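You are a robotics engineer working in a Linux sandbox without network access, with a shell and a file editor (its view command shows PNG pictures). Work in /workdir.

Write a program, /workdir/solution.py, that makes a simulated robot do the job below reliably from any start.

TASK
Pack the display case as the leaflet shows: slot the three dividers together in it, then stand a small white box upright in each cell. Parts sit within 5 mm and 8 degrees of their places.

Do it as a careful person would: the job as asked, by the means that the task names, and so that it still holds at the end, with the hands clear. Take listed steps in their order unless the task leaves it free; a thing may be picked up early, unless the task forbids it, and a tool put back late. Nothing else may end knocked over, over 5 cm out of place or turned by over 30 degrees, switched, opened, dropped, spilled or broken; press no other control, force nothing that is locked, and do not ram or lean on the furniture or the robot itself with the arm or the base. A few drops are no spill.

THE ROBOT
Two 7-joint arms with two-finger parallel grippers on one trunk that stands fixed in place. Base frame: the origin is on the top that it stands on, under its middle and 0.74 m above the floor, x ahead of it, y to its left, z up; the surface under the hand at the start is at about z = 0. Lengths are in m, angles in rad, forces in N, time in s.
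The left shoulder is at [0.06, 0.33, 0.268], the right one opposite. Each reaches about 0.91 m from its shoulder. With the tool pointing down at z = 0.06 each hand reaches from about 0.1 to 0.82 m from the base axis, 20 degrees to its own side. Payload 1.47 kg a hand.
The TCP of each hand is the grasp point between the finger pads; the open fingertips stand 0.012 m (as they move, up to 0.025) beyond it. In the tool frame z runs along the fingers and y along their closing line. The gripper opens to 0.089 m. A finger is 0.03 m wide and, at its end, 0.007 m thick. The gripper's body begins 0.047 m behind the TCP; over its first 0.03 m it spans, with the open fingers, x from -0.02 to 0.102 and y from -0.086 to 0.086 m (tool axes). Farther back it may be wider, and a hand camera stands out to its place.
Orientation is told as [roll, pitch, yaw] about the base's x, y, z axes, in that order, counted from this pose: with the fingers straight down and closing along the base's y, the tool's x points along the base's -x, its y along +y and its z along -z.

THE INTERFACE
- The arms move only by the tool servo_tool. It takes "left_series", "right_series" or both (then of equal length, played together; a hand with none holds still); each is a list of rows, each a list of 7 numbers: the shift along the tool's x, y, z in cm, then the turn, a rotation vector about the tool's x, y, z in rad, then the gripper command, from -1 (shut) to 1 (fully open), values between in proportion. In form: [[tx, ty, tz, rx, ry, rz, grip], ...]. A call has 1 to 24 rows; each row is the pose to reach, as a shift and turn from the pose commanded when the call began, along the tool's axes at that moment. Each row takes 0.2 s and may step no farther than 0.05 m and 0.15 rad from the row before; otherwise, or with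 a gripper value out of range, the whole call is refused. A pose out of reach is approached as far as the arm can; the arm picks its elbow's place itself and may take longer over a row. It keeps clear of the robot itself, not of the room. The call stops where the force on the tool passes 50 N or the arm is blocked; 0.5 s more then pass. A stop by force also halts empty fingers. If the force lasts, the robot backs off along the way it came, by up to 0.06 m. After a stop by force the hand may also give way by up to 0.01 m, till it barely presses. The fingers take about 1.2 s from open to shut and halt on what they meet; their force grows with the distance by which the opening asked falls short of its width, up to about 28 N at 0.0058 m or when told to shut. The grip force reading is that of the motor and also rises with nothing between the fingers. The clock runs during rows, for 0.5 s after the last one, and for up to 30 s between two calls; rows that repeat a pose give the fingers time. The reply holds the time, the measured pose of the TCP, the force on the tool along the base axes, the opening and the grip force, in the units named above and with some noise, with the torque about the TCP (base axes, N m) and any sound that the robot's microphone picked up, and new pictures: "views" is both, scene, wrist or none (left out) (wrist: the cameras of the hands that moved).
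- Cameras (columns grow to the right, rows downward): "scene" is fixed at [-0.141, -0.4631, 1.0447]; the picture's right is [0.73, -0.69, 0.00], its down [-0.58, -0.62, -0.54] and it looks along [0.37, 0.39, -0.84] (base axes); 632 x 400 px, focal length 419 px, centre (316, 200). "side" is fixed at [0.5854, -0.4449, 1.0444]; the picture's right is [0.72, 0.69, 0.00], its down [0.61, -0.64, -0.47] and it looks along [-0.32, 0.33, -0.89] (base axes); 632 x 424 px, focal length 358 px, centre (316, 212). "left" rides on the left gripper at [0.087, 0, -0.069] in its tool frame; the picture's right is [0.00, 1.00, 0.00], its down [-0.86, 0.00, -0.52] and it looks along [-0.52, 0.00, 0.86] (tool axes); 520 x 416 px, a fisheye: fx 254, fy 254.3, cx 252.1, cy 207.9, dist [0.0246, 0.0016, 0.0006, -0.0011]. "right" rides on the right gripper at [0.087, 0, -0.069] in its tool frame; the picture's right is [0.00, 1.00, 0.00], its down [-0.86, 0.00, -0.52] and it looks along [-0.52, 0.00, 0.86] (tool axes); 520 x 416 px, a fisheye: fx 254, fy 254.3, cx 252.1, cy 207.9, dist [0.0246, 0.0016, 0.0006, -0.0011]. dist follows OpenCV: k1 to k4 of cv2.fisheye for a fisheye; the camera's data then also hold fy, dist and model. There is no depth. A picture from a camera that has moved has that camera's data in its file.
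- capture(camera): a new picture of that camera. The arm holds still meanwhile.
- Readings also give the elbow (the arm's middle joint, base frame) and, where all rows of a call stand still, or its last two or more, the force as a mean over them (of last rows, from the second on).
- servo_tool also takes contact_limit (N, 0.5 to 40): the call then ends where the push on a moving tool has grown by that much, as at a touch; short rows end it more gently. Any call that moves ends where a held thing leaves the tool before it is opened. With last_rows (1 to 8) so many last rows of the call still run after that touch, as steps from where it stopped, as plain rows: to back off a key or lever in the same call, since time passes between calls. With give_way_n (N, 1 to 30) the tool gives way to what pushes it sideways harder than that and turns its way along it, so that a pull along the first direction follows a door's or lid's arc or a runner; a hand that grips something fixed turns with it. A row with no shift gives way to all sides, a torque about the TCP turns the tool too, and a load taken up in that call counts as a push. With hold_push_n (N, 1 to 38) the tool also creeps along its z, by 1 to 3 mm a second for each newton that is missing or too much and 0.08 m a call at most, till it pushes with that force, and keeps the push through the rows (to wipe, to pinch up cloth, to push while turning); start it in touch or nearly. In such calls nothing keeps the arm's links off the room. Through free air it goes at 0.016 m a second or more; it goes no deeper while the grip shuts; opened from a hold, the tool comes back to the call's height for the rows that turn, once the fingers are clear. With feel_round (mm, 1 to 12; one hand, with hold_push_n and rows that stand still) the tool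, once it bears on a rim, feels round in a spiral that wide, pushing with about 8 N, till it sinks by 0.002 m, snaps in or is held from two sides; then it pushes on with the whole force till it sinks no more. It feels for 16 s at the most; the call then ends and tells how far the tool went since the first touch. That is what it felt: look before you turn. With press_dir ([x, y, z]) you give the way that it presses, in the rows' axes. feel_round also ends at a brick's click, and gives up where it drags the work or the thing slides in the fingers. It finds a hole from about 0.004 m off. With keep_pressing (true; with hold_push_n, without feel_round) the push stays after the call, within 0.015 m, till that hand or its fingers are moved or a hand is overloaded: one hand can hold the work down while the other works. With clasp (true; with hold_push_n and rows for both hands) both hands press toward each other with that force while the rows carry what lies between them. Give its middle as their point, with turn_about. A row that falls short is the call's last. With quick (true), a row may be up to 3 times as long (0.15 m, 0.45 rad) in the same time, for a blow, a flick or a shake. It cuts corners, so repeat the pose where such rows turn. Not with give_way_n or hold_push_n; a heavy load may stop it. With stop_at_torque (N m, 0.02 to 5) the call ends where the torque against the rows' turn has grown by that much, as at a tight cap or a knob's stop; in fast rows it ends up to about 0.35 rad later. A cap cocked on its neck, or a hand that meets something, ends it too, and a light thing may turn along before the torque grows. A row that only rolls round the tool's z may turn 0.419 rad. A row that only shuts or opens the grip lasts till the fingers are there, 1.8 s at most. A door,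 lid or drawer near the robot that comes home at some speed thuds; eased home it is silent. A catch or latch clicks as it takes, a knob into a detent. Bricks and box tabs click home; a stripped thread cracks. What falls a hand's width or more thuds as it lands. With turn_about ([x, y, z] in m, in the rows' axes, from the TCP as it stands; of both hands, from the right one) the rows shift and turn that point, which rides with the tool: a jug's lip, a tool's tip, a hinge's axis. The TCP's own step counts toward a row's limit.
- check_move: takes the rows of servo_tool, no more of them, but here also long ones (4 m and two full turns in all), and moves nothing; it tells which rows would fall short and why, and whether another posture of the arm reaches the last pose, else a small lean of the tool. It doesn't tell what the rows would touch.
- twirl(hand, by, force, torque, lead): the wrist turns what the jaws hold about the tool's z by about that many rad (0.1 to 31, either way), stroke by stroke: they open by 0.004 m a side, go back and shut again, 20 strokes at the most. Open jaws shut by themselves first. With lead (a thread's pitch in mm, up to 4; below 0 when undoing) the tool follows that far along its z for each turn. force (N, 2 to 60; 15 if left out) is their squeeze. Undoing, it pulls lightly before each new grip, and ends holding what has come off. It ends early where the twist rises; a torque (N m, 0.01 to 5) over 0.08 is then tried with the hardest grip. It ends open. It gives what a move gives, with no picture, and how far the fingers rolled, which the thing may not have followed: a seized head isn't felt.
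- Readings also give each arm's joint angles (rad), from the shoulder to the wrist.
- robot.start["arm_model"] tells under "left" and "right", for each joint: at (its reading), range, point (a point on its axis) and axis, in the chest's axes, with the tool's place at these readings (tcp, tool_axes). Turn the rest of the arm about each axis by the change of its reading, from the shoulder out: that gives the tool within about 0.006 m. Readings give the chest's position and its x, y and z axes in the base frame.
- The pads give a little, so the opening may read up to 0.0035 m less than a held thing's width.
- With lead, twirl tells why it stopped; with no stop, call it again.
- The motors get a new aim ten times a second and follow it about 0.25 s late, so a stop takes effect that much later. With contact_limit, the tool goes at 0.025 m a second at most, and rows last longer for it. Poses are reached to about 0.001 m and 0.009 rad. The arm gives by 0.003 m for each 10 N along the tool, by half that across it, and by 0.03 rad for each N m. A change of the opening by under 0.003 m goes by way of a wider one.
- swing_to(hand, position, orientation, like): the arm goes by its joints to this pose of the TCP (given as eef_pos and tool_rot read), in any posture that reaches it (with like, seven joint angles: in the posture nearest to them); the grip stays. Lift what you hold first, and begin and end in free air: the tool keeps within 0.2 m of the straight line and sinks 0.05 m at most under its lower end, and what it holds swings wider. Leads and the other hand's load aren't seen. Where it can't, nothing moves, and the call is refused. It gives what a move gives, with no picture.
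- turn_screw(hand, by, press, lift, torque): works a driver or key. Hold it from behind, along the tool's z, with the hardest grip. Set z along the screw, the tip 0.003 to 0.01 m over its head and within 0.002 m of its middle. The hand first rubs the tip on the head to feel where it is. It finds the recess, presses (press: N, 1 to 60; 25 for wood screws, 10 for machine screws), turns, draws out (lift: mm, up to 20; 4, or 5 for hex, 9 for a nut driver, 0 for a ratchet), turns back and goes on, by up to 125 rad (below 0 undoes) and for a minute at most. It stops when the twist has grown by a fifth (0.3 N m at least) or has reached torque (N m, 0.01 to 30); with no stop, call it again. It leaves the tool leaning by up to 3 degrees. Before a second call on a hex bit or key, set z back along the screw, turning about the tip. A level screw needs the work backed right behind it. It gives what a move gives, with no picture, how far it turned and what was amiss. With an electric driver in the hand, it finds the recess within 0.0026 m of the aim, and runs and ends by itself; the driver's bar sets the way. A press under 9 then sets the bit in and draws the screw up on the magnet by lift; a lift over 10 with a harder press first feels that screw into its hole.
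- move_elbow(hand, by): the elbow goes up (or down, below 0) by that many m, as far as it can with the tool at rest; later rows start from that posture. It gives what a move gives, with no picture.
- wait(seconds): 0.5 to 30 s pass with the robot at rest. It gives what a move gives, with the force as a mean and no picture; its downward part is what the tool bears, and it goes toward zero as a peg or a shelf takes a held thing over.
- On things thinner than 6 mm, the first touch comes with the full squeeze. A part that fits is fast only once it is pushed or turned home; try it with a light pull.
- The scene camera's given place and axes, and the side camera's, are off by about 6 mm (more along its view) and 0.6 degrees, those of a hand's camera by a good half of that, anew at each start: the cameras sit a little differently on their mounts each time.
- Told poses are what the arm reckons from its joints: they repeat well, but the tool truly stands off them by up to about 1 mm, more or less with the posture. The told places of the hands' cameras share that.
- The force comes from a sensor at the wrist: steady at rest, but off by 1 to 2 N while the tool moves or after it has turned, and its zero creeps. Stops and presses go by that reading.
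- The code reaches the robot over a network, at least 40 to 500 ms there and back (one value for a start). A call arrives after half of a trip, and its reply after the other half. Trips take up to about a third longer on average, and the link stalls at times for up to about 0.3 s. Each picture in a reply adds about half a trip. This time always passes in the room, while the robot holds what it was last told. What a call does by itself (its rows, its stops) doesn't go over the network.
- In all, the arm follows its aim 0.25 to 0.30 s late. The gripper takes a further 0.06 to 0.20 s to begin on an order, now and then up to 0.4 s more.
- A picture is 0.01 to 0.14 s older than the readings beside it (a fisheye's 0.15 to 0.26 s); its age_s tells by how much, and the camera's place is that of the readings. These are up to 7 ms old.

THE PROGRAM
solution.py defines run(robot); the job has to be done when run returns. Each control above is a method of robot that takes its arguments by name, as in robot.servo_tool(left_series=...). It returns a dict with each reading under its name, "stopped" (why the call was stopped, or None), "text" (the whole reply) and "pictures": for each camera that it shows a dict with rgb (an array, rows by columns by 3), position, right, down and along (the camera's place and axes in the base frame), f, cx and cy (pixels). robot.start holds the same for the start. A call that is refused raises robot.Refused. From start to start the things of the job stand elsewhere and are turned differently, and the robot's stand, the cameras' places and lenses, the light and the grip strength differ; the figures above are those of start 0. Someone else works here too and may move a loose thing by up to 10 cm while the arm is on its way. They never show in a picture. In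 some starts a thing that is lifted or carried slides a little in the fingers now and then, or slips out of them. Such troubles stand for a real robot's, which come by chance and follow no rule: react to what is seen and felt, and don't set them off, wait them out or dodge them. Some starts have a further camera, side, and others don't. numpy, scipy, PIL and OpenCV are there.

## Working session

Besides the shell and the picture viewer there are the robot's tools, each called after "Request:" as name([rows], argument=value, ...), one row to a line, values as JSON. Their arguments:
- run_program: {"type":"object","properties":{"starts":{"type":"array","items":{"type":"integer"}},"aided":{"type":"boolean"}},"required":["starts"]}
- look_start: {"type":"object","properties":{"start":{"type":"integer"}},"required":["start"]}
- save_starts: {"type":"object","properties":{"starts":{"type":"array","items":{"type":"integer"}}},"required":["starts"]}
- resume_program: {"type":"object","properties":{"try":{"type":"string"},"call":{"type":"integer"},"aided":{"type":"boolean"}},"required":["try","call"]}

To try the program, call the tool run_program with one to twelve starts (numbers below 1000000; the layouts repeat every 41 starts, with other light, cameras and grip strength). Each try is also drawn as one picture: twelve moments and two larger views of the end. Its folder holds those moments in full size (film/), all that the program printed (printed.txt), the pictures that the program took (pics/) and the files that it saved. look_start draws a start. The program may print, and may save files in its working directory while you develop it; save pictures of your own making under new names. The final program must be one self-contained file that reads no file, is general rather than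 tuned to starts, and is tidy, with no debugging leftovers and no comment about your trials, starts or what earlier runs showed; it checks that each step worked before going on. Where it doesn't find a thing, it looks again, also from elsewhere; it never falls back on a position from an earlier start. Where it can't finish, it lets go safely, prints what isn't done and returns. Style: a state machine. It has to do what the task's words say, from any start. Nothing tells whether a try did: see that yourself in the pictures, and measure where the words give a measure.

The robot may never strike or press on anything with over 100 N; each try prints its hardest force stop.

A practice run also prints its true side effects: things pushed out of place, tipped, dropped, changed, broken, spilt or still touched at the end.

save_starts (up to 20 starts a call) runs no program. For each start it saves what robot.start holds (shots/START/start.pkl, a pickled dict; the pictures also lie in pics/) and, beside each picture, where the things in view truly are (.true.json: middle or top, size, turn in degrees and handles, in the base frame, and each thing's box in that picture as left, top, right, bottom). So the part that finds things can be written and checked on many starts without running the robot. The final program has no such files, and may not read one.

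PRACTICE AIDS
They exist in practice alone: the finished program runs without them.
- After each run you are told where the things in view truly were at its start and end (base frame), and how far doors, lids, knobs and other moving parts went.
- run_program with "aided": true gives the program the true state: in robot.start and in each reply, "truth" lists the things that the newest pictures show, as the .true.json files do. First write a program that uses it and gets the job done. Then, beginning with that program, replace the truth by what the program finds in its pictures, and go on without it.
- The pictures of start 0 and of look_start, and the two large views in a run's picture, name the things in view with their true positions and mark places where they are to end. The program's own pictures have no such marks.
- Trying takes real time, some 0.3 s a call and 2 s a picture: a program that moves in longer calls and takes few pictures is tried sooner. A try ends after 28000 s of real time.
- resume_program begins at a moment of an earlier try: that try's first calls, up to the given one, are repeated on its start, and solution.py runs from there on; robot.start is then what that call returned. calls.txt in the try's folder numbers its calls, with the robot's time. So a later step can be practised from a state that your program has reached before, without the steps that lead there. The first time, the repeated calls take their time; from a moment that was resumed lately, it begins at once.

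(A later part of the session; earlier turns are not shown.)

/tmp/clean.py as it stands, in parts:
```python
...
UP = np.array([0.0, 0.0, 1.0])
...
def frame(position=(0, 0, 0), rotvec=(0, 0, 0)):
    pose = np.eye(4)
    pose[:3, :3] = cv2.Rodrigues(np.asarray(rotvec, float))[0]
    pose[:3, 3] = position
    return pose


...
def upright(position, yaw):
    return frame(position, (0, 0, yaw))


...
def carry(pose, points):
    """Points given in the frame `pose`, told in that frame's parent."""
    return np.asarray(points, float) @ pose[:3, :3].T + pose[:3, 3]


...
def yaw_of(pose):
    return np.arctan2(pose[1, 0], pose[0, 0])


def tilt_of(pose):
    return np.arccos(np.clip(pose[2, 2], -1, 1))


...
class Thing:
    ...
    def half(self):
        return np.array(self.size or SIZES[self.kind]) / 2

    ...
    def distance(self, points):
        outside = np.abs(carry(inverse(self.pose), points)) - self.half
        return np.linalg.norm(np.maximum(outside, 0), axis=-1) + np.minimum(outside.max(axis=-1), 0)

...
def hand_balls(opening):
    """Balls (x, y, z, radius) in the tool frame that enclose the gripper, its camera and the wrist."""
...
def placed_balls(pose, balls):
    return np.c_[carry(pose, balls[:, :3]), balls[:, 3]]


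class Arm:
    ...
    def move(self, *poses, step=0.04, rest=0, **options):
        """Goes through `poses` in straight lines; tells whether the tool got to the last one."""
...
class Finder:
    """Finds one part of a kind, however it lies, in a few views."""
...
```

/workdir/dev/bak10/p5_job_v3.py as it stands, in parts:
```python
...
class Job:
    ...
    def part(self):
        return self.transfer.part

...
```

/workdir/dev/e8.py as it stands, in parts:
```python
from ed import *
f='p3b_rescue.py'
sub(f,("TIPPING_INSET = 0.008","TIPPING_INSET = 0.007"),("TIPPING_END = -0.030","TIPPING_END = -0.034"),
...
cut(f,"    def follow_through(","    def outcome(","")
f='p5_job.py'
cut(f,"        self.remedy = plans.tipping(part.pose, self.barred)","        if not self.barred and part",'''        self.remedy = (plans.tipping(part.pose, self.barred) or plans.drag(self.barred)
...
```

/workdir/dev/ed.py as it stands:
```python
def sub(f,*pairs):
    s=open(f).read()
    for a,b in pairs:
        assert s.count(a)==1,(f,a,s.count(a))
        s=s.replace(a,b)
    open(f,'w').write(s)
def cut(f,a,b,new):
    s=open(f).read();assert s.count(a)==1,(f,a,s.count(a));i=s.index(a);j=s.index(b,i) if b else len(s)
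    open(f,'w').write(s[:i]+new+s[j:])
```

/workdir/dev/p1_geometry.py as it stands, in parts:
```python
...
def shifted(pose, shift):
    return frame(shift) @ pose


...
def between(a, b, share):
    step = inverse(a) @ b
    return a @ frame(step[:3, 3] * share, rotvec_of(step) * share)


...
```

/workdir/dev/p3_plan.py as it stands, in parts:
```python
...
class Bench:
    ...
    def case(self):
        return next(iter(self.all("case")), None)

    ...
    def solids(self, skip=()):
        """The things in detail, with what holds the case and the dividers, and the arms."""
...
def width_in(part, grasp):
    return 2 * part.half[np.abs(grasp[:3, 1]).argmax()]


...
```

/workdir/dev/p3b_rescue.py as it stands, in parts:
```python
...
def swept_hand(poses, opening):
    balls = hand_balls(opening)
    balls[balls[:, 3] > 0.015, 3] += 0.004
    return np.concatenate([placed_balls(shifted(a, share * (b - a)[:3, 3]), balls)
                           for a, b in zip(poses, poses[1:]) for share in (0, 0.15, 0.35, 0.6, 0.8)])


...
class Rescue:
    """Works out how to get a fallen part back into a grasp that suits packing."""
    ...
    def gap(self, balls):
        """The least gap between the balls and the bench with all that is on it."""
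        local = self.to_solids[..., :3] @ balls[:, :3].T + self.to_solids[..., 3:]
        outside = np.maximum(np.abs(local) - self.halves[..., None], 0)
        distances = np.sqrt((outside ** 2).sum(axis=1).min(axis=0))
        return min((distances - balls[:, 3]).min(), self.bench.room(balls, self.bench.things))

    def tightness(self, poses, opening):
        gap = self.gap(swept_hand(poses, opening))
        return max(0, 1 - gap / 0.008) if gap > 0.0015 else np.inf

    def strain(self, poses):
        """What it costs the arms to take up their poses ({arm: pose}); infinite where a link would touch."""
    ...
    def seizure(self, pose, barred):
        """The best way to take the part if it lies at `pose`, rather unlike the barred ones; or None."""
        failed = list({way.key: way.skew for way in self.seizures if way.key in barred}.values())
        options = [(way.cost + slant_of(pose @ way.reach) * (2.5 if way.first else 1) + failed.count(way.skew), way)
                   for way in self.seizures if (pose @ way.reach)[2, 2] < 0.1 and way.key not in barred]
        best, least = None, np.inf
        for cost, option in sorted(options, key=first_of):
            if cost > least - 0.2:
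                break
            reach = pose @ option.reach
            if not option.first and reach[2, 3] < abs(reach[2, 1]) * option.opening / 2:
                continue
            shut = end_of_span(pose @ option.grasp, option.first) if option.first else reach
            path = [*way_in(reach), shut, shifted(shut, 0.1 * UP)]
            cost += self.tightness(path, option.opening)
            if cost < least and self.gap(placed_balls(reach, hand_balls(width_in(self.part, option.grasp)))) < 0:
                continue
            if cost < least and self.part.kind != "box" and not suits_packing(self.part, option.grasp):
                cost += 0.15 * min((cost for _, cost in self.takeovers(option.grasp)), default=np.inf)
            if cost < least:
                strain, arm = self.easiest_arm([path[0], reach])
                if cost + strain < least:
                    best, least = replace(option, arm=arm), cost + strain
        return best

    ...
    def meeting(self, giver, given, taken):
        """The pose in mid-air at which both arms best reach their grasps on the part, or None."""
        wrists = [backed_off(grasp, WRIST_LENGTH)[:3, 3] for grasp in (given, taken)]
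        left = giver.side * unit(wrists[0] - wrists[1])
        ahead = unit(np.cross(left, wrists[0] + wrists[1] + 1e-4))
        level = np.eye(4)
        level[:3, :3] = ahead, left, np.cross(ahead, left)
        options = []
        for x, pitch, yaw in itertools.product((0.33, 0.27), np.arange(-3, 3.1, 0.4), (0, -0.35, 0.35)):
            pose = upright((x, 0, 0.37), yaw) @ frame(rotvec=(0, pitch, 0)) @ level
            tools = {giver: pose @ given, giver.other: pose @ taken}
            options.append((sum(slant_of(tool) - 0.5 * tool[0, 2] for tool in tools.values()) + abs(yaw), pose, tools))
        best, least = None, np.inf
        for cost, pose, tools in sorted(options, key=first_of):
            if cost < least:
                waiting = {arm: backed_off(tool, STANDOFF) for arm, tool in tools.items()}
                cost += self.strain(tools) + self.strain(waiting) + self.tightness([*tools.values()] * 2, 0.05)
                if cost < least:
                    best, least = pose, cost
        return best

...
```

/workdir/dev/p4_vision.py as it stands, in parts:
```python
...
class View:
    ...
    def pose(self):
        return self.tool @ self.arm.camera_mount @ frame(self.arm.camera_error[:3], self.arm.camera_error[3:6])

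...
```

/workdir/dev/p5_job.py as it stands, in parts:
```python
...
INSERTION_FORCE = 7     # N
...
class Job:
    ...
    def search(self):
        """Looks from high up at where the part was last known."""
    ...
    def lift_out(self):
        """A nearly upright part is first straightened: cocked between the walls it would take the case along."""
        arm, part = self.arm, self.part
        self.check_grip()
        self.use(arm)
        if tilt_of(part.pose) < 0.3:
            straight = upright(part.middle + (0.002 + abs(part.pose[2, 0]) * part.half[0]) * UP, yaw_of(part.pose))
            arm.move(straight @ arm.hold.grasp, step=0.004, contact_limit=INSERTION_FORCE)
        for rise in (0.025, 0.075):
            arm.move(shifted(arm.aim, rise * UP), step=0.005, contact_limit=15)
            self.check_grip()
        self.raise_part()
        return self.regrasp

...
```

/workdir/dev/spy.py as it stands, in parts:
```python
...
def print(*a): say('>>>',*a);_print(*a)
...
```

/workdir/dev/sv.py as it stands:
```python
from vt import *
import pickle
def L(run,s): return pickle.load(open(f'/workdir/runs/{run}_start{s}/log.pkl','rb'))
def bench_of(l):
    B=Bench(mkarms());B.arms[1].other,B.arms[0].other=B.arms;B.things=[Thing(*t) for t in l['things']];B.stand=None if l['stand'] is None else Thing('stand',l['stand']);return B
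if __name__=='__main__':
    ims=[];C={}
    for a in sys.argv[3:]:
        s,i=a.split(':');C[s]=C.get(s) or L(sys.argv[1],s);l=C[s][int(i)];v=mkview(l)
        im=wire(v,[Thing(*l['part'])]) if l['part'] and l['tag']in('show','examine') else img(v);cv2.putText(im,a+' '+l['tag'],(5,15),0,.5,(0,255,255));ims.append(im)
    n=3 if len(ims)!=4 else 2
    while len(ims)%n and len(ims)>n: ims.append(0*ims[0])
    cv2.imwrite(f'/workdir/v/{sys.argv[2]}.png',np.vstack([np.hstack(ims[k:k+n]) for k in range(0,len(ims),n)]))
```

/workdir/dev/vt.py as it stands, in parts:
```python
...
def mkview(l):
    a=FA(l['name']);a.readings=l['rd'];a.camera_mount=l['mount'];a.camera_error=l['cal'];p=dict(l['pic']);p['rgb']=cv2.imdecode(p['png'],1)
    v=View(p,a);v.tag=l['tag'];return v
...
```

View /workdir/v/a.png

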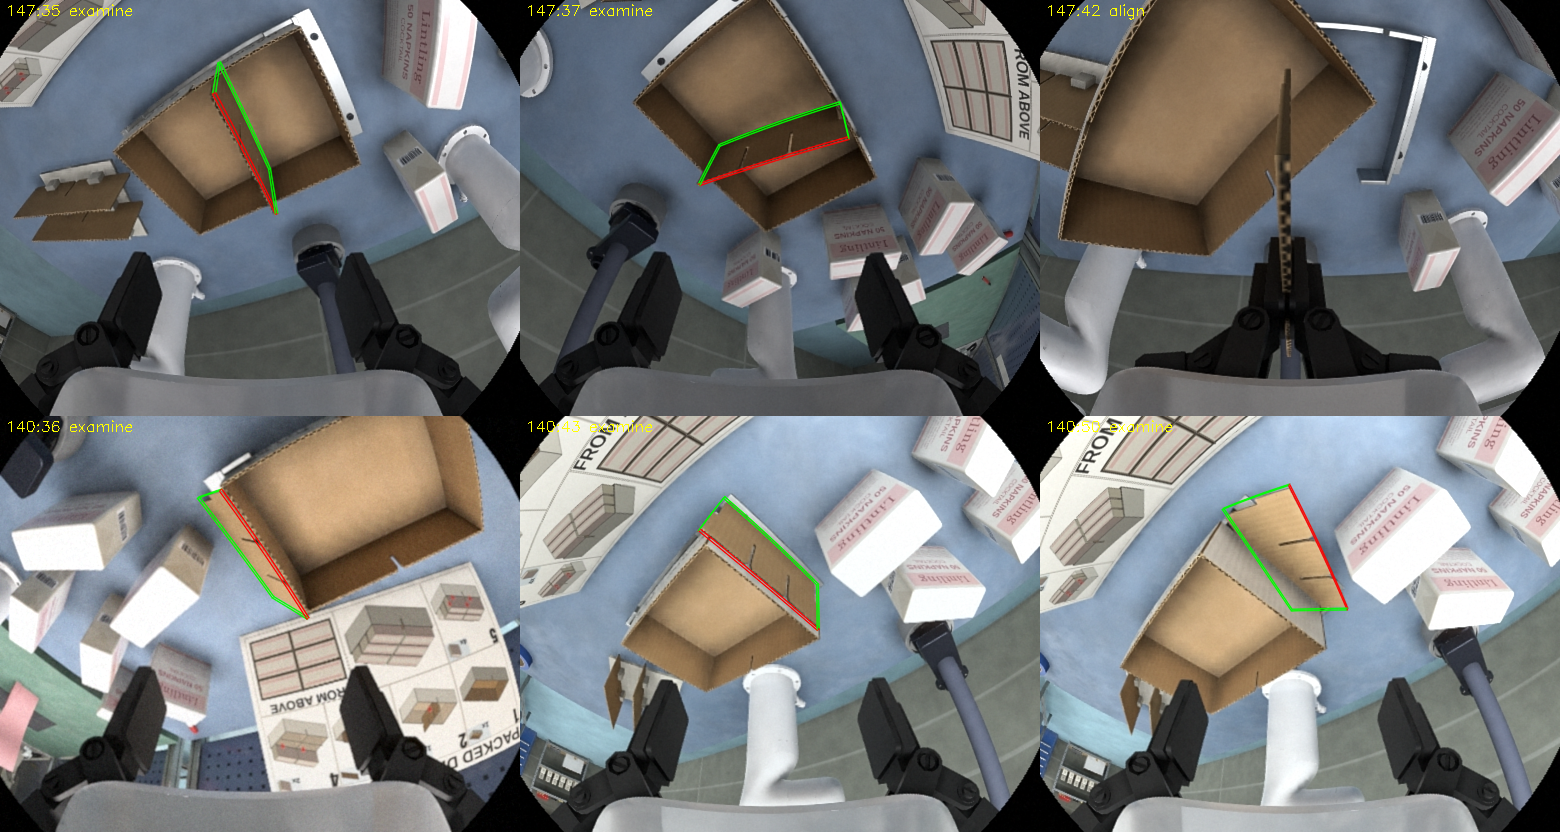

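```bash
cd /workdir/dev; python - <<'E'
from ed import *
sub('p3b_rescue.py',("""            if cost < least and self.gap(placed_balls(reach, hand_balls(width_in(self.part, option.grasp)))) < 0:
                continue
""","""            closing = np.linspace(option.opening, width_in(self.part, option.grasp), 5)[1:]
            if cost < least and any(self.gap(placed_balls(reach, hand_balls(opening))) < 0 for opening in closing):
                continue
"""))
sub('p5_job.py',('''        """A nearly upright part is first straightened: cocked between the walls it would take the case along."""''','''        """A part that stands cocked in the case is first pushed straight, or it would take the case along."""'''),
("""        if tilt_of(part.pose) < 0.3:
            straight = upright(part.middle + (0.002 + abs(part.pose[2, 0]) * part.half[0]) * UP, yaw_of(part.pose))
            arm.move(straight @ arm.hold.grasp, step=0.004, contact_limit=INSERTION_FORCE)
""","""        foot = part.half * (-np.sign(part.pose[2, 0]), 0, -1)
        if tilt_of(part.pose) < 0.3 and self.bench.case.distance(carry(part.pose, foot) + 0.005 * UP) < 0:
            straight = upright(carry(part.pose, foot), yaw_of(part.pose)) @ frame(-foot)
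            arm.move(straight @ arm.hold.grasp, step=0.004, contact_limit=INSERTION_FORCE)
"""))
E
for s in 136 142 146 137; do echo == $s; n=$(grep -n ^DROP ../runs/047_start$s/out.txt | tail -1 | cut -d: -f1); tail -n +$n ../runs/047_start$s/out.txt | grep -v "^   miss\|^   hold\|recover left\|recover right\|search\|examine\|stop drag\|drag .* -> " | awk '/found/{l=$0;next} {if(l)print l; l=""; print}' | cut -c1-110 | head -$([ $s = 142 ] && echo 24 || echo 20); done; python sv.py 047 a 136:165 142:94 146:134 137:132 142:40 146:131
```

```text
== 136
DROP long divider 8 of 16 [332.6 -31.4]
>>> Setback: the long divider is not in the fingers, which stand 0 mm apart
   found long divider 0.60 [341. -87.  90.] tilt 93 err [ 1.4  1.1  1.2 -0.6]
780 #71 rescue seize left first -1 cost 2.6 slant 0.2 at [0. 9. 0.] suits False
   stop seize row 3 (left hand): the force on the tool changed  [339.4 -84.5 100.1] F [0.2, -0.1, 0.5]
822 #71 seize left -> lift_out
829 #71 lift_out left -> regrasp
829 #71 regrasp left -> show
   found long divider 0.41 [336.  24. 300.] tilt 91 err [ 1.5 -3.4  0.7 -1. ]
   corrected [-2.1 -7.7 -0.3] [ 0.8  0.7 -1.4] err [ 1.5 -3.4  0.7 -1. ]
846 #73 show left -> hand_over
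   stop hand_over row 17 (left hand): the held thing left the tool; [298.7  15.3 348.7] F [-0.3, -0.3, 0.5]
   HEARD thud
>>> Setback: the long divider is not in the fingers, which stand 71 mm apart
   found long divider 0.18 [ 292. -108.  115.] tilt 74 err [-161.3 -147.1   77.1  -75.3]
950 #88 find_parts ['long divider'] [('ca', 285, -50), ('le', 506, -64), ('lo', 241, 245), ('bo', 91, -148), (
   found long divider 0.20 [278. -25.  85.] tilt 72 err [-175.2  -63.5   47.1  -77.1]
1072 #104 find_parts ['long divider'] [('ca', 285, -50), ('le', 506, -64), ('lo', 241, 245), ('bo', 91, -148),
   found long divider 0.17 [255. -48.  36.] tilt 87 err [-198.1  -86.7   -1.7  -61.8]
1168 #116 find_parts ['long divider'] [('ca', 285, -50), ('le', 506, -64), ('lo', 241, 245), ('bo', 91, -148),
== 142
DROP short divider 4 of 8 [248.5 155.2]
>>> Setback: the short divider is not in the fingers, which stand 0 mm apart
   found short divider 0.66 [282.  83.  16.] tilt 68 err [ 1.5 -1.  -0.6 -1.7]
499 #39 rescue drag 
   F 1.0 4.7
   found short divider 0.69 [280.  82.  18.] tilt 67 err [-0.6 -0.7  1.6 -2.8]
591 #43 rescue drag 
   F 4.5 7.2
   found short divider 0.66 [282.  82.  18.] tilt 67 err [ 0.5 -0.9  0.7 -3.1]
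684 #47 rescue drag 
   F 4.9 8.2
   found short divider 0.67 [283.  82.  17.] tilt 67 err [-0.  -1.6  0.4 -3.2]
778 #51 rescue drag 
   F 0.1 0.7
   found short divider 0.66 [298.  85.  14.] tilt 72 err [-0.1  0.1 -2.8  1.6]
911 #59 rescue drag 
   F 1.2 3.6
   found short divider 0.70 [297.  85.  19.] tilt 66 err [-0.5 -1.3  1.5 -3.1]
1002 #63 rescue drag 
   F 3.5 6.5
   found short divider 0.67 [304.  85.  17.] tilt 68 err [-0.  -0.7  0.1 -0.5]
1098 #67 rescue drag 
   F 7.2 8.2
   found short divider 0.65 [308.  85.  17.] tilt 68 err [ 0.6 -1.   0.4 -1.8]
== 146
DROP long divider 0 of 16 [349.9 -23.5]
>>> Setback: the long divider is not in the fingers, which stand 0 mm apart
   found long divider 0.68 [479.  79.  25.] tilt 58 err [-0.2 -1.9 -0.2  0.5]
>>> No hand can get at the fallen long divider.
1721 #135 rescue finish 
>>> Not in place: the near long divider, the far left box, the far right box, the near left box, the near righ
1760 #135 finish right -> None
real s 2210 cpu 346
== 137
DROP long divider 15 of 16 [256.9 129.6]
>>> Setback: the long divider is not in the fingers, which stand 0 mm apart
   found long divider 0.52 [310.  81.  93.] tilt 90 err [ 0.7  1.5 -0.2 -0.1]
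1675 #126 rescue seize right first 1 cost 2.6 slant 0.1 at [0. 9. 0.] suits False
   stop seize row 3 (right hand): the force on the tool changed [306.2  81.5 103.2] F [-0.4, 0.0, 0.9]
1714 #126 seize right -> lift_out
   stop lift_out row 3 (right hand): the held thing left the tool; [305.4  81.6 226.6] F [0.4, 0.2, 0.7]
   HEARD thud
>>> Setback: the long divider is not in the fingers, which stand 71 mm apart
   found long divider 0.52 [315.  77.  93.] tilt 90 err [0.1 1.2 0.3 0. ]
DONE TIME
real s 2212 cpu 272
```

View /workdir/v/a.png

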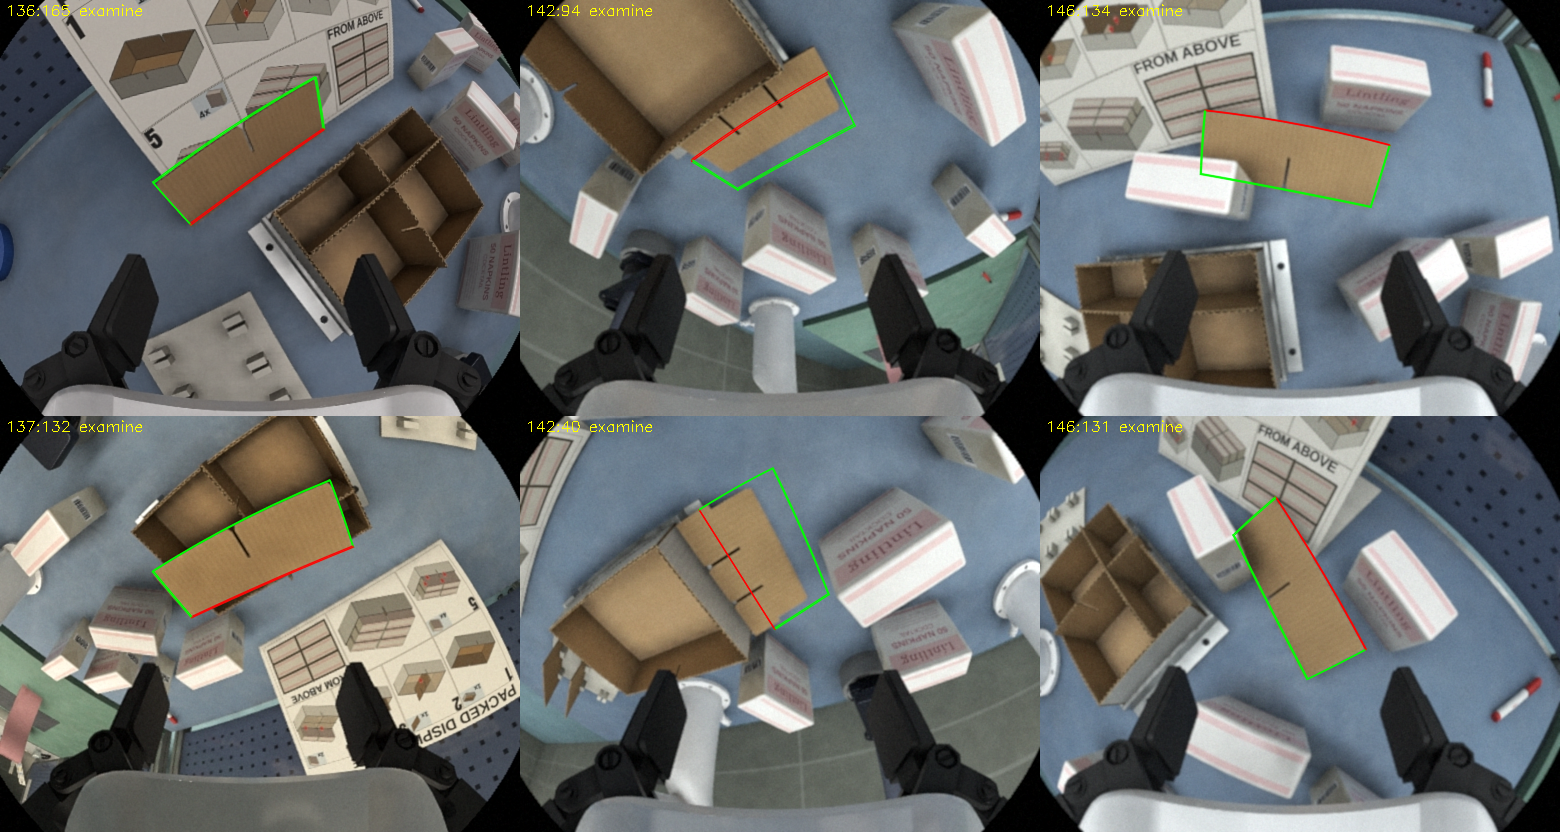

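```bash
cd /workdir/dev; grep -v "^   miss\|^   hold" ../runs/047_start136/out.txt | tail -32 | cut -c1-100 | awk '/found/{l=$0;n++;next} {if(l)print n,l; l="";n=0; print}' ; cat > t_y3.py <<'E'
from sv import *
import glob,re
D=[]
for f in sorted(glob.glob('/workdir/runs/03[5-9]_*/out.txt')+glob.glob('/workdir/runs/04[57]_*/out.txt')):
    run,s=re.search(r'(\d+)_start(\d+)',f).groups();Lg=None;last=None;kind=None
    for line in open(f):
        m=re.match(r'   found (.*) (\d\.\d\d) \[(.*?)\]',line)
        if m: kind=m[1];p=np.array(m[3].replace('-',' -').split(),float)
        m=re.match(r'\d+ #(\d+) rescue (\w+)',line)
        if m and 'div' in (kind or ''):
            if m[2]!='seize' or (run,s,m[1])==('047','140','37'):
                if last is None or np.linalg.norm(p-last)>25:
                    Lg=Lg or L(run,s);i=int(m[1]);l=Lg[i];B=bench_of(l);part=Thing(*l['part'])
                    views=[mkview(x) for x in Lg[i-3:i+1] if x['tag']=='examine']
                    P,r=Finder(part.kind,views,B.solids([part]),B.case).search()
                    D.append(dict(id=(run,s,i),what=m[2],kind=part.kind,pose=P,things=l['things'],stand=l['stand']));last=p
            else: last=None
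pickle.dump(D,open('stuck.pkl','wb'));print(len(D))
E
OMP_NUM_THREADS=1 timeout 570 python t_y3.py
```

```text
6    found long divider 0.16 [270. -32.  78.] tilt 69 err [-44.7  17.5  30.7  68.6]
1388 #139 examine left -> take_stock
1435 #147 find_parts ['long divider'] [('ca', 285, -50), ('le', 506, -64), ('bo', 91, -148), ('bo', 
8    found long divider 0.18 [341. -25. 122.] tilt 121 err [ 25.8  24.7  75.1 121.2]
1488 #151 examine right -> take_stock
1530 #159 find_parts ['long divider'] [('ca', 285, -50), ('le', 506, -64), ('bo', 91, -148), ('bo', 
8    found long divider 0.37 [454.  40.  42.] tilt 150 err [1.4 0.6 3.6 1.4]
1577 #163 examine left -> examine
1    found long divider 0.17 [285. -25.  87.] tilt 71 err [-30.2  24.6  39.8  70.8]
1608 #167 examine left -> take_stock
>>> Not in place: the near long divider, the far left box, the far right box, the near left box, the
1624 #167 finish left -> None
real s 2114 cpu 371
58
```

```bash
cd /workdir/dev; cat p4b_fallen.py; grep -n '"leaflet"' p1_geometry.py p4_vision.py
```

```text
# ------------------------------------------------------------------------------ parts in any pose
# Trial poses are rated by how much they explain of what the known things leave unexplained
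# in the views, and are then improved by small random changes.

SLANTS = 8                  # classes of direction for the edges in a picture
BLURS = (7, 3, 1)           # pixels, from the rough search to the fine one
COLOUR_WEIGHTS = (1, 0.6, 0.3)
BAND = (0.017, 0.040)       # the heights of the pink band on a box's two faces


def edge_maps(rgb):
    """For each slant, how clearly (0 to 1) each pixel lies on the crest of an edge with that slant."""
    shade = cv2.GaussianBlur(np.log(rgb + 12), (0, 0), 1.1)
    gradients = (cv2.Sobel(shade, -1, 1, 0) + 1j * cv2.Sobel(shade, -1, 0, 1)) / 8
    gradient = np.sqrt(np.mean(gradients ** 2, axis=-1))
    size, angle = np.abs(gradient), np.angle(gradient)
    rows, columns = np.indices(size.shape, np.float32)
    beside = [cv2.remap(size, columns + s * np.cos(angle), rows + s * np.sin(angle), cv2.INTER_LINEAR) for s in (-1, 1)]
    crest = ramp(size, 0.008, 0.03) * (size >= np.maximum(*beside))
    return [crest * ramp(np.abs(wrap(angle - np.pi * (k / SLANTS + 0.5), np.pi)), 0.55, 0.25) for k in range(SLANTS)]


class Evidence:
    """What a view shows of a part's colour, and of edges, that the known solids do not account for."""

    def __init__(self, view, kind, solids, case):
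        self.view, rays = view, view.rays()
        solids = solids + [Thing("arm", frame(ball[:3]), size=(1.8 * ball[3],) * 3) for ball in view.robot_balls]
        self.depth, owners, sketch = self.draw(rays, view.eye, solids)
        x, y, _ = np.moveaxis(view.eye + rays * self.depth[..., None], -1, 0)
        beyond = (x < BENCH_FRONT) | (x > case.middle[0] + BOARD_BEHIND_CASE) | (np.abs(y - case.middle[1]) > BENCH_BESIDE_CASE)
        shown = cv2.erode((view.clear > 1.5).astype(np.float32), np.ones((7, 7)))
        self.depth = self.depth * shown
        rgb = view.blurred(1).rgb
        if kind == "box":
            fits = ramp(rgb[..., 2] / rgb[..., 0], 1.17, 1.05) * (1 - brownness(rgb)) * ramp(rgb[..., 0], 35, 55)
            alike = [solid.kind not in (*CARDS, "lining") for solid in solids]
        else:
            fits = brownness(rgb)
            alike = [solid.kind in (*CARDS, "lining", "leaflet") for solid in solids]
        explained = cv2.dilate(np.float32(np.array([*alike, False])[owners] | beyond), np.ones((5, 5)))
        gain = (fits * (1 - 0.85 * explained) - 1.2 * (1 - fits)) * shown
        edges = [seen * shown * (1 - cv2.dilate(known, np.ones((7, 7))))
                 for seen, known in zip(edge_maps(view.rgb), edge_maps(sketch))]
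        near_colour = cv2.dilate(fits, np.ones((7, 7)))
        self.gains = [cv2.GaussianBlur(gain, (0, 0), blur / 2) for blur in BLURS]
        self.edges = [np.float16([np.minimum(cv2.GaussianBlur(edge * near_colour, (0, 0), blur) * 2.5 * blur, 1)
                                  for edge in edges]) for blur in BLURS]

    @staticmethod
    def draw(rays, eye, solids):
        """Along each ray: the distance to the first solid, its number, and a colour for its face."""
        depth = eye[2] / np.maximum(-rays[..., 2], 0.01)
        owners, sketch = np.full(depth.shape, -1), np.zeros(rays.shape, np.float32)
        palettes = np.exp(np.random.default_rng(0).uniform(3, 7, (len(solids), 3, 3)))
        for number, solid in enumerate(solids):
            way = solid.middle - eye
            near = np.nonzero(rays @ way > np.sqrt(max(way @ way - solid.half @ solid.half, 0)))
            distances, faces = solid.entry(eye, rays[near])
            first = distances < depth[near]
            pixels = tuple(index[first] for index in near)
            depth[pixels], owners[pixels], sketch[pixels] = distances[first], number, palettes[number, faces[first]]
        return depth, owners, sketch

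    def cells(self, points):
        """The pixels that show the points, as places, rows and columns, and whether the points are in sight."""
        pixels = self.view.pixels(points)
        columns, rows = np.moveaxis(np.clip(pixels + 0.5, 0, np.array(self.depth.shape[::-1]) - 1).astype(int), -1, 0)
        seen = np.sum((points - self.view.eye) ** 2, axis=-1) < (self.depth[rows, columns] + 0.004) ** 2
        return pixels, rows, columns, seen & (rows > 0)

    def rate(self, shape, poses, level):
        """How well the part's bulk and its edges agree with the view, for each of the poses."""
        axes, middles = poses[:, :3, :3], poses[:, None, :3, 3]
        bulk, tails, heads = (points @ np.swapaxes(axes, 1, 2) + middles for points in (shape.bulk, shape.tails, shape.heads))
        eyes = (self.view.eye - middles) @ axes
        _, rows, columns, seen = self.cells(bulk)
        colour = (self.gains[level][rows, columns] * seen).mean(axis=1) * (0.15 + np.abs(unit(eyes[:, 0])) @ shape.areas)
        pixels, rows, columns, seen = self.cells(tails)
        way = self.view.pixels(heads) - pixels
        slants = np.rint(np.arctan2(way[..., 1], way[..., 0]) * SLANTS / np.pi).astype(int) % SLANTS
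        seen &= ((eyes - shape.tails) * shape.sides).max(axis=-1) > 0
        return COLOUR_WEIGHTS[level] * colour + 1.5 * (self.edges[level][slants, rows, columns] * seen).mean(axis=1, dtype=float)


class Shape:
    """Points in a part's bulk, and short pieces of its edges with the sides from which they show."""

    def __init__(self, kind, spacing):
        x, y, z = self.half = np.array(SIZES[kind]) / 2 - (kind == "box") * BOX_ROUNDING / 2
        self.areas = np.array([y * z, x * z, x * y]) / (x * z)
        counts = np.ceil(self.half / spacing * 1.4).astype(int)
        self.bulk = lattice(*[(np.arange(count) + 0.5) / count * 2 - 1 for count in counts]) * self.half
        if kind == "box":
            corners = lattice((-x, x), (-y, y), (-z, z))
            lines = [(a, b) for a, b in itertools.combinations(corners, 2) if np.sum(a != b) == 1]
        else:
            low = x if kind == "long divider" else x - TAB
            lines = [(-x, z, x, z), (-low, -z, low, -z)]
            lines += [line for s in (-1, 1) for line in ((s * x, z, s * x, 0), (s * low, 0, s * low, -z))]
            lines += 2 * ([(0, 0, 0, -z)] if kind == "long divider" else [(s, 0, s, z) for s in (-ROW_PITCH / 2, ROW_PITCH / 2)])
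            lines = [((a, side, b), (c, side, d)) for a, b, c, d in lines for side in (-y, y)]
        marks = [mark for start, end in lines for mark in marks_along(None, start, end, spacing)]
        self.tails = np.array([mark.middle for mark in marks])
        self.heads = self.tails + 0.002 * np.array([mark.along for mark in marks])
        self.sides = np.sign(self.tails) * np.isclose(np.abs(self.tails), self.half) * (1 if kind == "box" else (0, 1, 0))


class Finder:
    """Finds one part of a kind, however it lies, in a few views."""

    def __init__(self, kind, views, solids, case):
        self.kind, self.random = kind, np.random.default_rng(len(views))
        self.evidence = [Evidence(view, kind, solids, case) for view in views]
        self.shapes = [Shape(kind, spacing) for spacing in (0.04, 0.028, 0.012)]

    def rate(self, poses, level):
        return np.concatenate([np.mean([each.rate(self.shapes[level], chunk, level) for each in self.evidence], axis=0)
                               for chunk in np.array_split(poses, 1 + len(poses) // 2000)])

    def guesses(self, count):
        """Poses at rest round the spots where the views agree on something unexplained."""
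        spots = lattice(np.arange(-0.05, 0.75, 0.02), np.arange(-0.9, 0.9, 0.02), np.arange(0.005, 0.17, 0.02))
        votes = np.zeros(len(spots))
        for each in self.evidence:
            _, rows, columns, seen = each.cells(spots)
            votes += seen * (np.maximum(each.gains[0][rows, columns], -0.5) + each.edges[0][:, rows, columns].max(axis=0))
        spots = self.random.choice(spots[np.argsort(-votes)[:250]], count)
        turns = Rotation.from_quat(self.random.normal(size=(count, 4))).as_euler("ZXY")
        flat = self.random.random(count) < 0.25
        turns[flat, 1:] = np.round(turns[flat, 1:] / (np.pi / 2)) * np.pi / 2
        poses = frames(spots, Rotation.from_euler("ZXY", turns).as_rotvec())
        half = self.shapes[0].half
        poses = poses @ frames(self.random.uniform(-0.6, 0.6, (count, 3)) * half, np.zeros((count, 3)))
        lowest = np.abs(poses[:, 2, :3]) @ half
        poses[:, 2, 3] = np.clip(poses[:, 2, 3], lowest, lowest + 0.12)
        return poses

    def climb(self, poses, level, keep, rounds, tries):
        """Improves the `keep` best of the poses by slides along, and turns about, the part's edges."""
        half, scores = self.shapes[0].half, self.rate(poses, level)
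        best = np.argsort(-scores)[:keep]
        poses, scores = poses[best], scores[best]
        count = len(poses) * tries
        for stride in np.geomspace(0.004, 0.0008, rounds) * BLURS[level]:
            moves = self.random.normal(0, stride, (count, 6)) * (self.random.random((count, 6)) < 0.35)
            pivots = self.random.integers(-1, 2, (count, 3)) * half
            changes = frames(pivots + moves[:, :3], moves[:, 3:] / (0.07, 0.12, 0.12)) @ frames(-pivots, 0 * pivots)
            trials = np.repeat(poses, tries, axis=0) @ changes
            results = self.rate(trials, level)
            winners = results.reshape(-1, tries).argmax(axis=1) + tries * np.arange(len(poses))
            better = results[winners] > scores
            poses[better], scores[better] = trials[winners[better]], results[winners[better]]
        return poses[np.argsort(-scores)]

    def either_way(self, poses):
        return np.concatenate([poses, poses @ frame(rotvec=(np.pi, 0, 0))])

    def search(self):
        """The best pose anywhere in the views, and its rating."""
        poses = self.climb(self.guesses(24000), 0, 600, 8, 6)
        return self.refine(self.climb(poses, 0, 160, 14, 8))

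    def refine(self, poses):
        """The best pose near the given ones, and its rating."""
        poses = self.climb(self.either_way(poses), 1, 100, 16, 10)
        return self.polish(self.climb(self.either_way(poses), 2, 6, 16, 16))

    def polish(self, poses):
        pose = self.climb(poses, 2, 1, 12, 60)[0]
        if self.kind == "box":
            pose = max((pose @ quarter_turn(count) for count in range(4)), key=self.band)
        return pose, self.rate(pose[None], 2)[0]

    def band(self, pose):
        """How much pinker a box at `pose` is where its band would be than lower down; in doubt it stands upright."""
        total = 0.6 * pose[2, 2]
        for each, side in itertools.product(self.evidence, (-1, 1)):
            points = lattice(np.linspace(-0.045, 0.045, 10), [side * SIZES["box"][1] / 2], np.linspace(*BAND, 4))
            points = carry(pose, [points, points * (1, 1, -1)])
            upper, lower = pinkness(each.view.sample(points)[0])
            facing = max(0, side * unit(each.view.eye - points[0].mean(axis=0)) @ pose[:3, 1])
            total += facing * np.sum(np.clip(upper - lower, -0.15, 0.15) * each.cells(points)[3].all(axis=0))
        return total
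p1_geometry.py:27:    "leaflet": (0.420, 0.004, 0.297),
p4_vision.py:157:LIKENESSES = {"case": case_likeness, "leaflet": leaflet_likeness, "box": box_likeness, "stand": stand_likeness,
p4_vision.py:163:    lean = LEAFLET_LEAN if kind == "leaflet" else 0
p4_vision.py:176:    middles = np.c_[places[:, :2], np.full(len(places), model.middle[2] + model.half[2] * (kind != "leaflet"))]
p4_vision.py:206:        probes = lattice((-0.012, 0.012), (-0.012, 0.012), [model.half[2] * (kind != "leaflet")])
p4_vision.py:212:        fits = brown if kind not in ("box", "leaflet") else ramp(colours[..., 0] / view.usual_red, 0.9, 2) * (1 - brown)
p4_vision.py:220:    pitch = 0.01 if kind in ("case", "leaflet") else 0.005
p4_vision.py:221:    hiders = [thing for thing in known if thing.kind == "leaflet"]
```

```bash
cd /workdir/dev; cat > t_y4.py <<'E'
from sv import *
D=pickle.load(open('stuck.pkl','rb'))
for d in D:
    B=bench_of(d);part=Thing(d['kind'],d['pose'],astray=True);B.things.append(part);P=part.pose
    w=Rescue(B,part).seizure(P,());full=list(B.things)
    B.things=[t for t in full if t.packed or t.kind!='box'];w2=w or Rescue(B,part).seizure(P,())
    print(*d['id'],d['what'][:4],d['kind'][0],*(P[:3,3]*1e3).round().astype(int),'|',*np.degrees(np.arcsin(P[2,::2])).round().astype(int),'|',w and(w.first,round(w.cost,1)),'' if w else w2 and ('nobox',w2.first,round(w2.cost,1)))
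E
OMP_NUM_THREADS=1 timeout 570 python t_y4.py | sed 's/np.float64//g'
```

```text
038 126 26 drag s 134 98 30 | 1 2 | None None
038 127 119 drag s 571 58 85 | 1 -76 | None None
038 127 157 drag s 571 60 85 | -2 -76 | None None
038 129 56 exam s 196 219 7 | 0 -7 | None None
038 132 28 drag s 312 317 16 | 0 20 | None None
038 136 28 exam s 125 66 1 | 0 0 | None None
038 136 70 drag s 113 24 2 | -1 1 | None None
038 136 94 exam s 114 56 1 | -2 1 | None None
038 136 106 exam s 116 9 1 | 1 3 | None None
038 136 118 drag s 115 34 1 | -2 3 | None None
038 136 124 exam s 116 62 1 | 1 2 | None None
038 147 28 drag s 301 54 46 | 27 7 | None None
038 148 60 drag s 421 282 9 | 1 9 | None None
038 148 72 drag s 456 322 2 | -1 2 | None None
038 148 76 drag s 480 309 1 | 0 1 | None None
038 148 80 drag s 493 125 1 | 1 2 | None None
038 148 88 drag s 489 21 1 | 0 1 | None None
038 148 114 drag s 493 285 1 | 0 1 | None None
039 124 112 choo l 436 337 2 | 0 0 | None None
039 124 133 exam l 436 336 3 | 0 0 | None None
039 124 148 exam l 436 337 3 | -1 0 | None None
039 126 102 exam l 187 -60 10 | 3 1 | None ('nobox', 1, (3.0))
039 128 123 drag l 138 -152 2 | -1 0 | None None
039 128 127 drag l 138 -105 2 | 0 0 | None None
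039 128 131 drag l 138 -75 2 | 0 0 | None None
039 128 139 drag l 106 -64 2 | 0 1 | None None
039 128 143 drag l 93 -90 2 | 0 0 | None None
039 128 147 drag l 135 -119 2 | 0 0 | None None
039 133 115 drag l 338 -399 2 | 1 1 | None None
039 133 119 drag l 339 -427 1 | 0 0 | None None
039 133 123 drag l 263 -384 2 | 0 0 | None None
039 133 127 drag l 285 -397 2 | 0 0 | None None
039 133 131 drag l 263 -383 2 | 0 0 | None None
039 133 135 drag l 326 -419 1 | 0 0 | None None
039 134 85 drag l 284 420 16 | 0 -20 | None None
039 135 39 drag s 344 12 4 | -1 0 | None ('nobox', 1, (2.6))
039 135 43 drag s 315 11 5 | 2 0 | None ('nobox', -1, (2.6))
039 135 47 drag s 254 -99 1 | 0 0 | None None
039 135 51 drag s 279 -56 1 | 0 0 | None None
039 135 55 drag s 293 -34 1 | 0 0 | None None
039 135 59 drag s 293 -9 1 | -1 -1 | None None
039 135 63 drag s 316 -20 2 | 0 0 | None None
039 135 71 drag s 293 -61 2 | 0 0 | None None
039 135 79 drag s 299 -98 1 | -1 1 | None None
039 135 91 drag s 302 -68 1 | 0 0 | None None
039 135 95 drag s 260 -145 1 | 0 0 | None None
039 135 103 drag s 227 -126 2 | 0 0 | None None
039 135 107 drag s 250 -136 2 | 1 0 | None None
039 135 111 drag s 224 -137 2 | 0 1 | None None
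045 124 14 drag l 424 337 2 | 0 1 | None None
045 124 18 drag l 425 309 2 | 0 0 | None None
045 124 22 drag l 453 352 2 | 0 0 | None None
047 140 37 seiz s 294 102 37 | 1 58 | None None
047 142 39 drag s 282 83 16 | -1 22 | None None
047 142 71 drag s 308 85 17 | 0 22 | None None
047 144 99 exam l 314 86 26 | 0 34 | None ('nobox', 0, (1.2))
047 146 37 drag s 261 313 49 | 29 2 | None None
047 146 129 exam l 479 79 25 | 1 32 | None ('nobox', 0, (0.6))
```

```bash
cd /workdir/dev; grep -n "def between" -A8 p1_geometry.py; python - <<'E'
from ed import *
sub('p3b_rescue.py',("""    return np.concatenate([placed_balls(shifted(a, share * (b - a)[:3, 3]), balls)
""","""    return np.concatenate([placed_balls(between(a, b, share), balls)
"""),
("""self.strain(tools) + self.strain(waiting) + self.tightness([*tools.values()] * 2, 0.05)
""","""self.strain(tools) + self.strain(waiting) + max(self.tightness([tool] * 2, 0.05) for tool in tools.values())
"""))
E
time OMP_NUM_THREADS=1 timeout 570 python t_y4.py | sed 's/np.float64//g'
```

```text
137:def between(a, b, share):
138-    step = inverse(a) @ b
139-    return a @ frame(step[:3, 3] * share, rotvec_of(step) * share)
140-
141-
142-def tool_pose(position, heading, lean=0.0):
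143-    """Fingers down, the camera's side toward `heading`; a positive lean raises the camera."""
144-    return upright(position, heading) @ frame(rotvec=(0, -lean, 0)) @ FINGERS_DOWN
145-
038 126 26 drag s 134 98 30 | 1 2 | None None
038 127 119 drag s 571 58 85 | 1 -76 | None None
038 127 157 drag s 571 60 85 | -2 -76 | None None
038 129 56 exam s 196 219 7 | 0 -7 | None None
038 132 28 drag s 312 317 16 | 0 20 | None None
038 136 28 exam s 125 66 1 | 0 0 | None None
038 136 70 drag s 113 24 2 | -1 1 | None None
038 136 94 exam s 114 56 1 | -2 1 | None None
038 136 106 exam s 116 9 1 | 1 3 | None None
038 136 118 drag s 115 34 1 | -2 3 | None None
038 136 124 exam s 116 62 1 | 1 2 | None None
038 147 28 drag s 301 54 46 | 27 7 | None None
038 148 60 drag s 421 282 9 | 1 9 | None None
038 148 72 drag s 456 322 2 | -1 2 | None None
038 148 76 drag s 480 309 1 | 0 1 | None None
038 148 80 drag s 493 125 1 | 1 2 | None ('nobox', 1, (3.8))
038 148 88 drag s 489 21 1 | 0 1 | None ('nobox', 1, (2.6))
038 148 114 drag s 493 285 1 | 0 1 | None None
039 124 112 choo l 436 337 2 | 0 0 | None None
039 124 133 exam l 436 336 3 | 0 0 | (-1, (4.6)) 
039 124 148 exam l 436 337 3 | -1 0 | (1, (4.6)) 
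039 126 102 exam l 187 -60 10 | 3 1 | (-1, (3.0)) 
039 128 123 drag l 138 -152 2 | -1 0 | None None
039 128 127 drag l 138 -105 2 | 0 0 | (-1, (3.4)) 
039 128 131 drag l 138 -75 2 | 0 0 | None None
039 128 139 drag l 106 -64 2 | 0 1 | (1, (3.0)) 
039 128 143 drag l 93 -90 2 | 0 0 | (-1, (2.6)) 
039 128 147 drag l 135 -119 2 | 0 0 | (1, (4.9)) 
039 133 115 drag l 338 -399 2 | 1 1 | (1, (3.8)) 
039 133 119 drag l 339 -427 1 | 0 0 | (1, (3.0)) 
039 133 123 drag l 263 -384 2 | 0 0 | None ('nobox', 1, (2.6))
039 133 127 drag l 285 -397 2 | 0 0 | (1, (3.8)) 
039 133 131 drag l 263 -383 2 | 0 0 | None ('nobox', 1, (3.0))
039 133 135 drag l 326 -419 1 | 0 0 | (1, (3.4)) 
039 134 85 drag l 284 420 16 | 0 -20 | None None
039 135 39 drag s 344 12 4 | -1 0 | None ('nobox', 1, (2.6))
039 135 43 drag s 315 11 5 | 2 0 | None ('nobox', -1, (2.6))
039 135 47 drag s 254 -99 1 | 0 0 | (1, (3.8)) 
039 135 51 drag s 279 -56 1 | 0 0 | None ('nobox', 1, (2.6))
039 135 55 drag s 293 -34 1 | 0 0 | None ('nobox', -1, (2.6))
039 135 59 drag s 293 -9 1 | -1 -1 | None ('nobox', 1, (2.6))
039 135 63 drag s 316 -20 2 | 0 0 | None ('nobox', 1, (2.6))
039 135 71 drag s 293 -61 2 | 0 0 | None ('nobox', -1, (2.6))
039 135 79 drag s 299 -98 1 | -1 1 | (1, (2.6)) 
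039 135 91 drag s 302 -68 1 | 0 0 | None ('nobox', 1, (2.6))
039 135 95 drag s 260 -145 1 | 0 0 | (-1, (2.6)) 
039 135 103 drag s 227 -126 2 | 0 0 | (1, (3.0)) 
039 135 107 drag s 250 -136 2 | 1 0 | (1, (3.0)) 
039 135 111 drag s 224 -137 2 | 0 1 | (-1, (2.6)) 
045 124 14 drag l 424 337 2 | 0 1 | None None
045 124 18 drag l 425 309 2 | 0 0 | None None
045 124 22 drag l 453 352 2 | 0 0 | None None
047 140 37 seiz s 294 102 37 | 1 58 | None None
047 142 39 drag s 282 83 16 | -1 22 | None None
047 142 71 drag s 308 85 17 | 0 22 | None None
047 144 99 exam l 314 86 26 | 0 34 | None ('nobox', 0, (1.2))
047 146 37 drag s 261 313 49 | 29 2 | None None
047 146 129 exam l 479 79 25 | 1 32 | (-1, (3.4)) 
real	1m33.909s
user	1m30.410s
sys	0m3.093s
```

```bash
cd /workdir/dev; cat > t_y5.py <<'E'
import glob,re,collections
C=collections.Counter()
for f in sorted(glob.glob('/workdir/runs/03[5-9]_*/out.txt')+glob.glob('/workdir/runs/04[5-9]_*/out.txt')+glob.glob('/workdir/runs/05*/out.txt')):
    run,s=re.search(r'(\d+)_start(\d+)',f).groups();cur=None;kind='';txt=open(f).read()
    for line in open(f):
        m=re.match(r'   found (.*) (\d\.\d\d) \[(.*?)\] tilt (\d+)',line)
        if m and not cur: kind=m[1];p=m[3];tilt=m[4]
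        m=re.match(r'\d+ #(\d+) rescue seize \w+ first (-?\d)',line)
        if m and 'div' in kind: cur='span' if m[2]!='0' else 'pinch';i=m[1];slip='';corr=''
        if cur and 'held thing left' in line: slip=line.split()[1]
        if cur and 'corrected' in line: corr=line[12:].split('err')[0]
        if cur and 'Setback' in line:
            C[run>'040',cur,'fail']+=1
            if run>'040' or slip: print(run,s,i,cur,p,tilt,slip,corr,line[-30:-1],'| other slips',txt.count('held thing left')-1)
            cur=None
        if cur and re.search('hand_over \w+ -> show|level',line): C[run>'040',cur,'ok']+=1;cur=='span' and run>'040' and print('  ok',run,s,p,tilt,corr);cur=None
print(sorted(C.items()))
E
python t_y5.py
```

```text
037 148 41 span 354. 521.  32. 91 show  gers, which stand 18 mm apart | other slips 1
039 124 63 span 419. 335.  18. 111 lift_out  gers, which stand 71 mm apart | other slips 3
039 124 70 span 422. 334.  18. 110 lift_out  gers, which stand 71 mm apart | other slips 3
039 124 105 span 436. 336.   3. 89 lift_out  gers, which stand 72 mm apart | other slips 3
039 126 95 pinch 206. -31.  23. 62 lift_out  ngers, which stand 0 mm apart | other slips 3
039 126 122 span 292. -43.  22. 89 lift_out  gers, which stand 71 mm apart | other slips 3
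039 126 131 span 292. -39.  22. 89 lift_out  gers, which stand 62 mm apart | other slips 3
039 128 63 span 375. -66.   7. 83 lift_out  gers, which stand 71 mm apart | other slips 0
045 124 7 span 418. 337.  18. 110   gers, which stand 71 mm apart | other slips -1
  ok 045 124 442. 375.   2. 89  [-1.5 -3.7 -0.8] [ 0.5 -0.   1.3] 
  ok 047 136 253. -25.  50. 82  [-1.4 -4.  -5.6] [0.2 0.4 0.4] 
047 136 71 span 341. -87.  90. 93 hand_over  [-2.1 -7.7 -0.3] [ 0.8  0.7 -1.4]  gers, which stand 71 mm apart | other slips 0
  ok 047 137 264. 124.  92. 87  [ 1.2 -5.  -1.6] [-1.3 -0.8  0.5] 
047 137 84 pinch 208. 347.  25. 88   gers, which stand 13 mm apart | other slips 1
047 137 91 pinch 209. 347.  26. 88   gers, which stand 13 mm apart | other slips 1
  ok 047 137 207. 346.  25. 89  [2.7 5.  4.1] [-159.5    1.4   81. ] 
  ok 047 137 219.  74.  91. 91  [  0.7   3.1 -11.1] [-178.7    0.1   -0.6] 
047 137 126 span 310.  81.  93. 90 lift_out  gers, which stand 71 mm apart | other slips 1
047 138 26 pinch  302. -179.   57. 98    its way to the short divider | other slips -1
  ok 047 138  300. -182.   55. 95  [-5.9  2.1 -2.5] [-2.3 -2.  -0.8] 
  ok 047 138  273. -168.   86. 87  [ 1.8  3.4 -0.8] [ 0.8 -0.3  0. ] 
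  ok 047 138 283. -83.  66. 98  [ 0.9 -6.5  0.2] [ 0.3 -0.3  0.4] 
  ok 047 138  284. -178.   94. 89  [ 0.4  1.8 -0.4] [-0.7 -0.3 -0.5] 
  ok 047 139 338.  68.   7. 82  [ 2.2 -6.1 -3. ] [ 2.2  0.8 -2.4] 
  ok 047 139 267. 199.  89. 90  [-1.1 -5.9  0.1] [-0.8 -0.  -0.4] 
  ok 047 139 365. 455.  29. 106  [ 0.2 -5.3  0.5] [ 0.6 -0.3 -2.3] 
  ok 047 139 300.  71.   8. 83  [ 2.3 -2.7 -2.3] [ 2.2 -4.7 -2. ] 
047 140 37 pinch 293. 102.  38. 31   ngers, which stand 6 mm apart | other slips -1
047 140 44 pinch 294. 110.  56. 8   ngers, which stand 6 mm apart | other slips -1
047 140 51 span 290. 111.  35. 66    its way to the short divider | other slips -1
047 140 58 span 290. 111.  34. 67    its way to the short divider | other slips -1
  ok 047 141  289. -233.   82. 88  [ 2.3  4.1 -1.2] [-1.  -0.7 -0.4] 
  ok 047 141  300. -256.   45. 87  [-4.6  1.7 -0.1] [-0.8 -0.2  1.4] 
  ok 047 141  339. -194.   89. 89  [-0.3  5.8 -1.5] [-0.2  0.  -1.1] 
  ok 047 141 349. -60.   7. 86  [-1.7  8.2 -1.3] [-2.1  0.6  0.1] 
  ok 047 141  302. -175.   94. 89  [-0.3 -6.9 -0.3] [ 1.3  0.3 -0.2] 
  ok 047 142 275. 356.  85. 100  [ 0.1 -6.5  1. ] [-0.1 -0.5  0. ] 
047 143 91 span 299. 229.  93. 92 seize  gers, which stand 71 mm apart | other slips 0
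047 143 98 span 296. 228.  93. 91   gers, which stand 73 mm apart | other slips 0
  ok 047 143 294. 225.  94. 91  [ 1.   3.4 -3.4] [-1.  -2.7  0. ] 
  ok 047 144 358. 246.  94. 90  [ 0.  -6.  -0.5] [-0.8 -0.4 -0.3] 
  ok 047 144 216. 261.  93. 89  [ 0.6 -1.5 -9.2] [179.3  -0.7   1. ] 
  ok 047 144 218. 209.  90. 91  [-0.9 -5.3 -0.5] [-0.5 -0.  -0.6] 
  ok 047 145 243.  35. 105. 92  [-0.7  6.6  0.6] [0.4 0.7 1. ] 
  ok 047 145 129. 142.  89. 89  [-1.8  5.6  0.1] [ 0.5 -0.1  0.7] 
  ok 047 145 185.  44.  93. 90  [ 1.8  4.  -0.6] [-0.3 -0.4 -0. ] 
  ok 047 146 264. 311.  48. 88  [ 6.2  4.2 -1.4] [0.8 0.3 0.4] 
[((False, 'pinch', 'fail'), 29), ((False, 'pinch', 'ok'), 73), ((False, 'span', 'fail'), 29), ((False, 'span', 'ok'), 41), ((True, 'pinch', 'fail'), 5), ((True, 'pinch', 'ok'), 36), ((True, 'span', 'fail'), 7), ((True, 'span', 'ok'), 27)]/workdir/dev/t_y5.py:16: SyntaxWarning: invalid escape sequence '\w'
  if cur and re.search('hand_over \w+ -> show|level',line): C[run>'040',cur,'ok']+=1;cur=='span' and run>'040' and print('  ok',run,s,p,tilt,corr);cur=None
```

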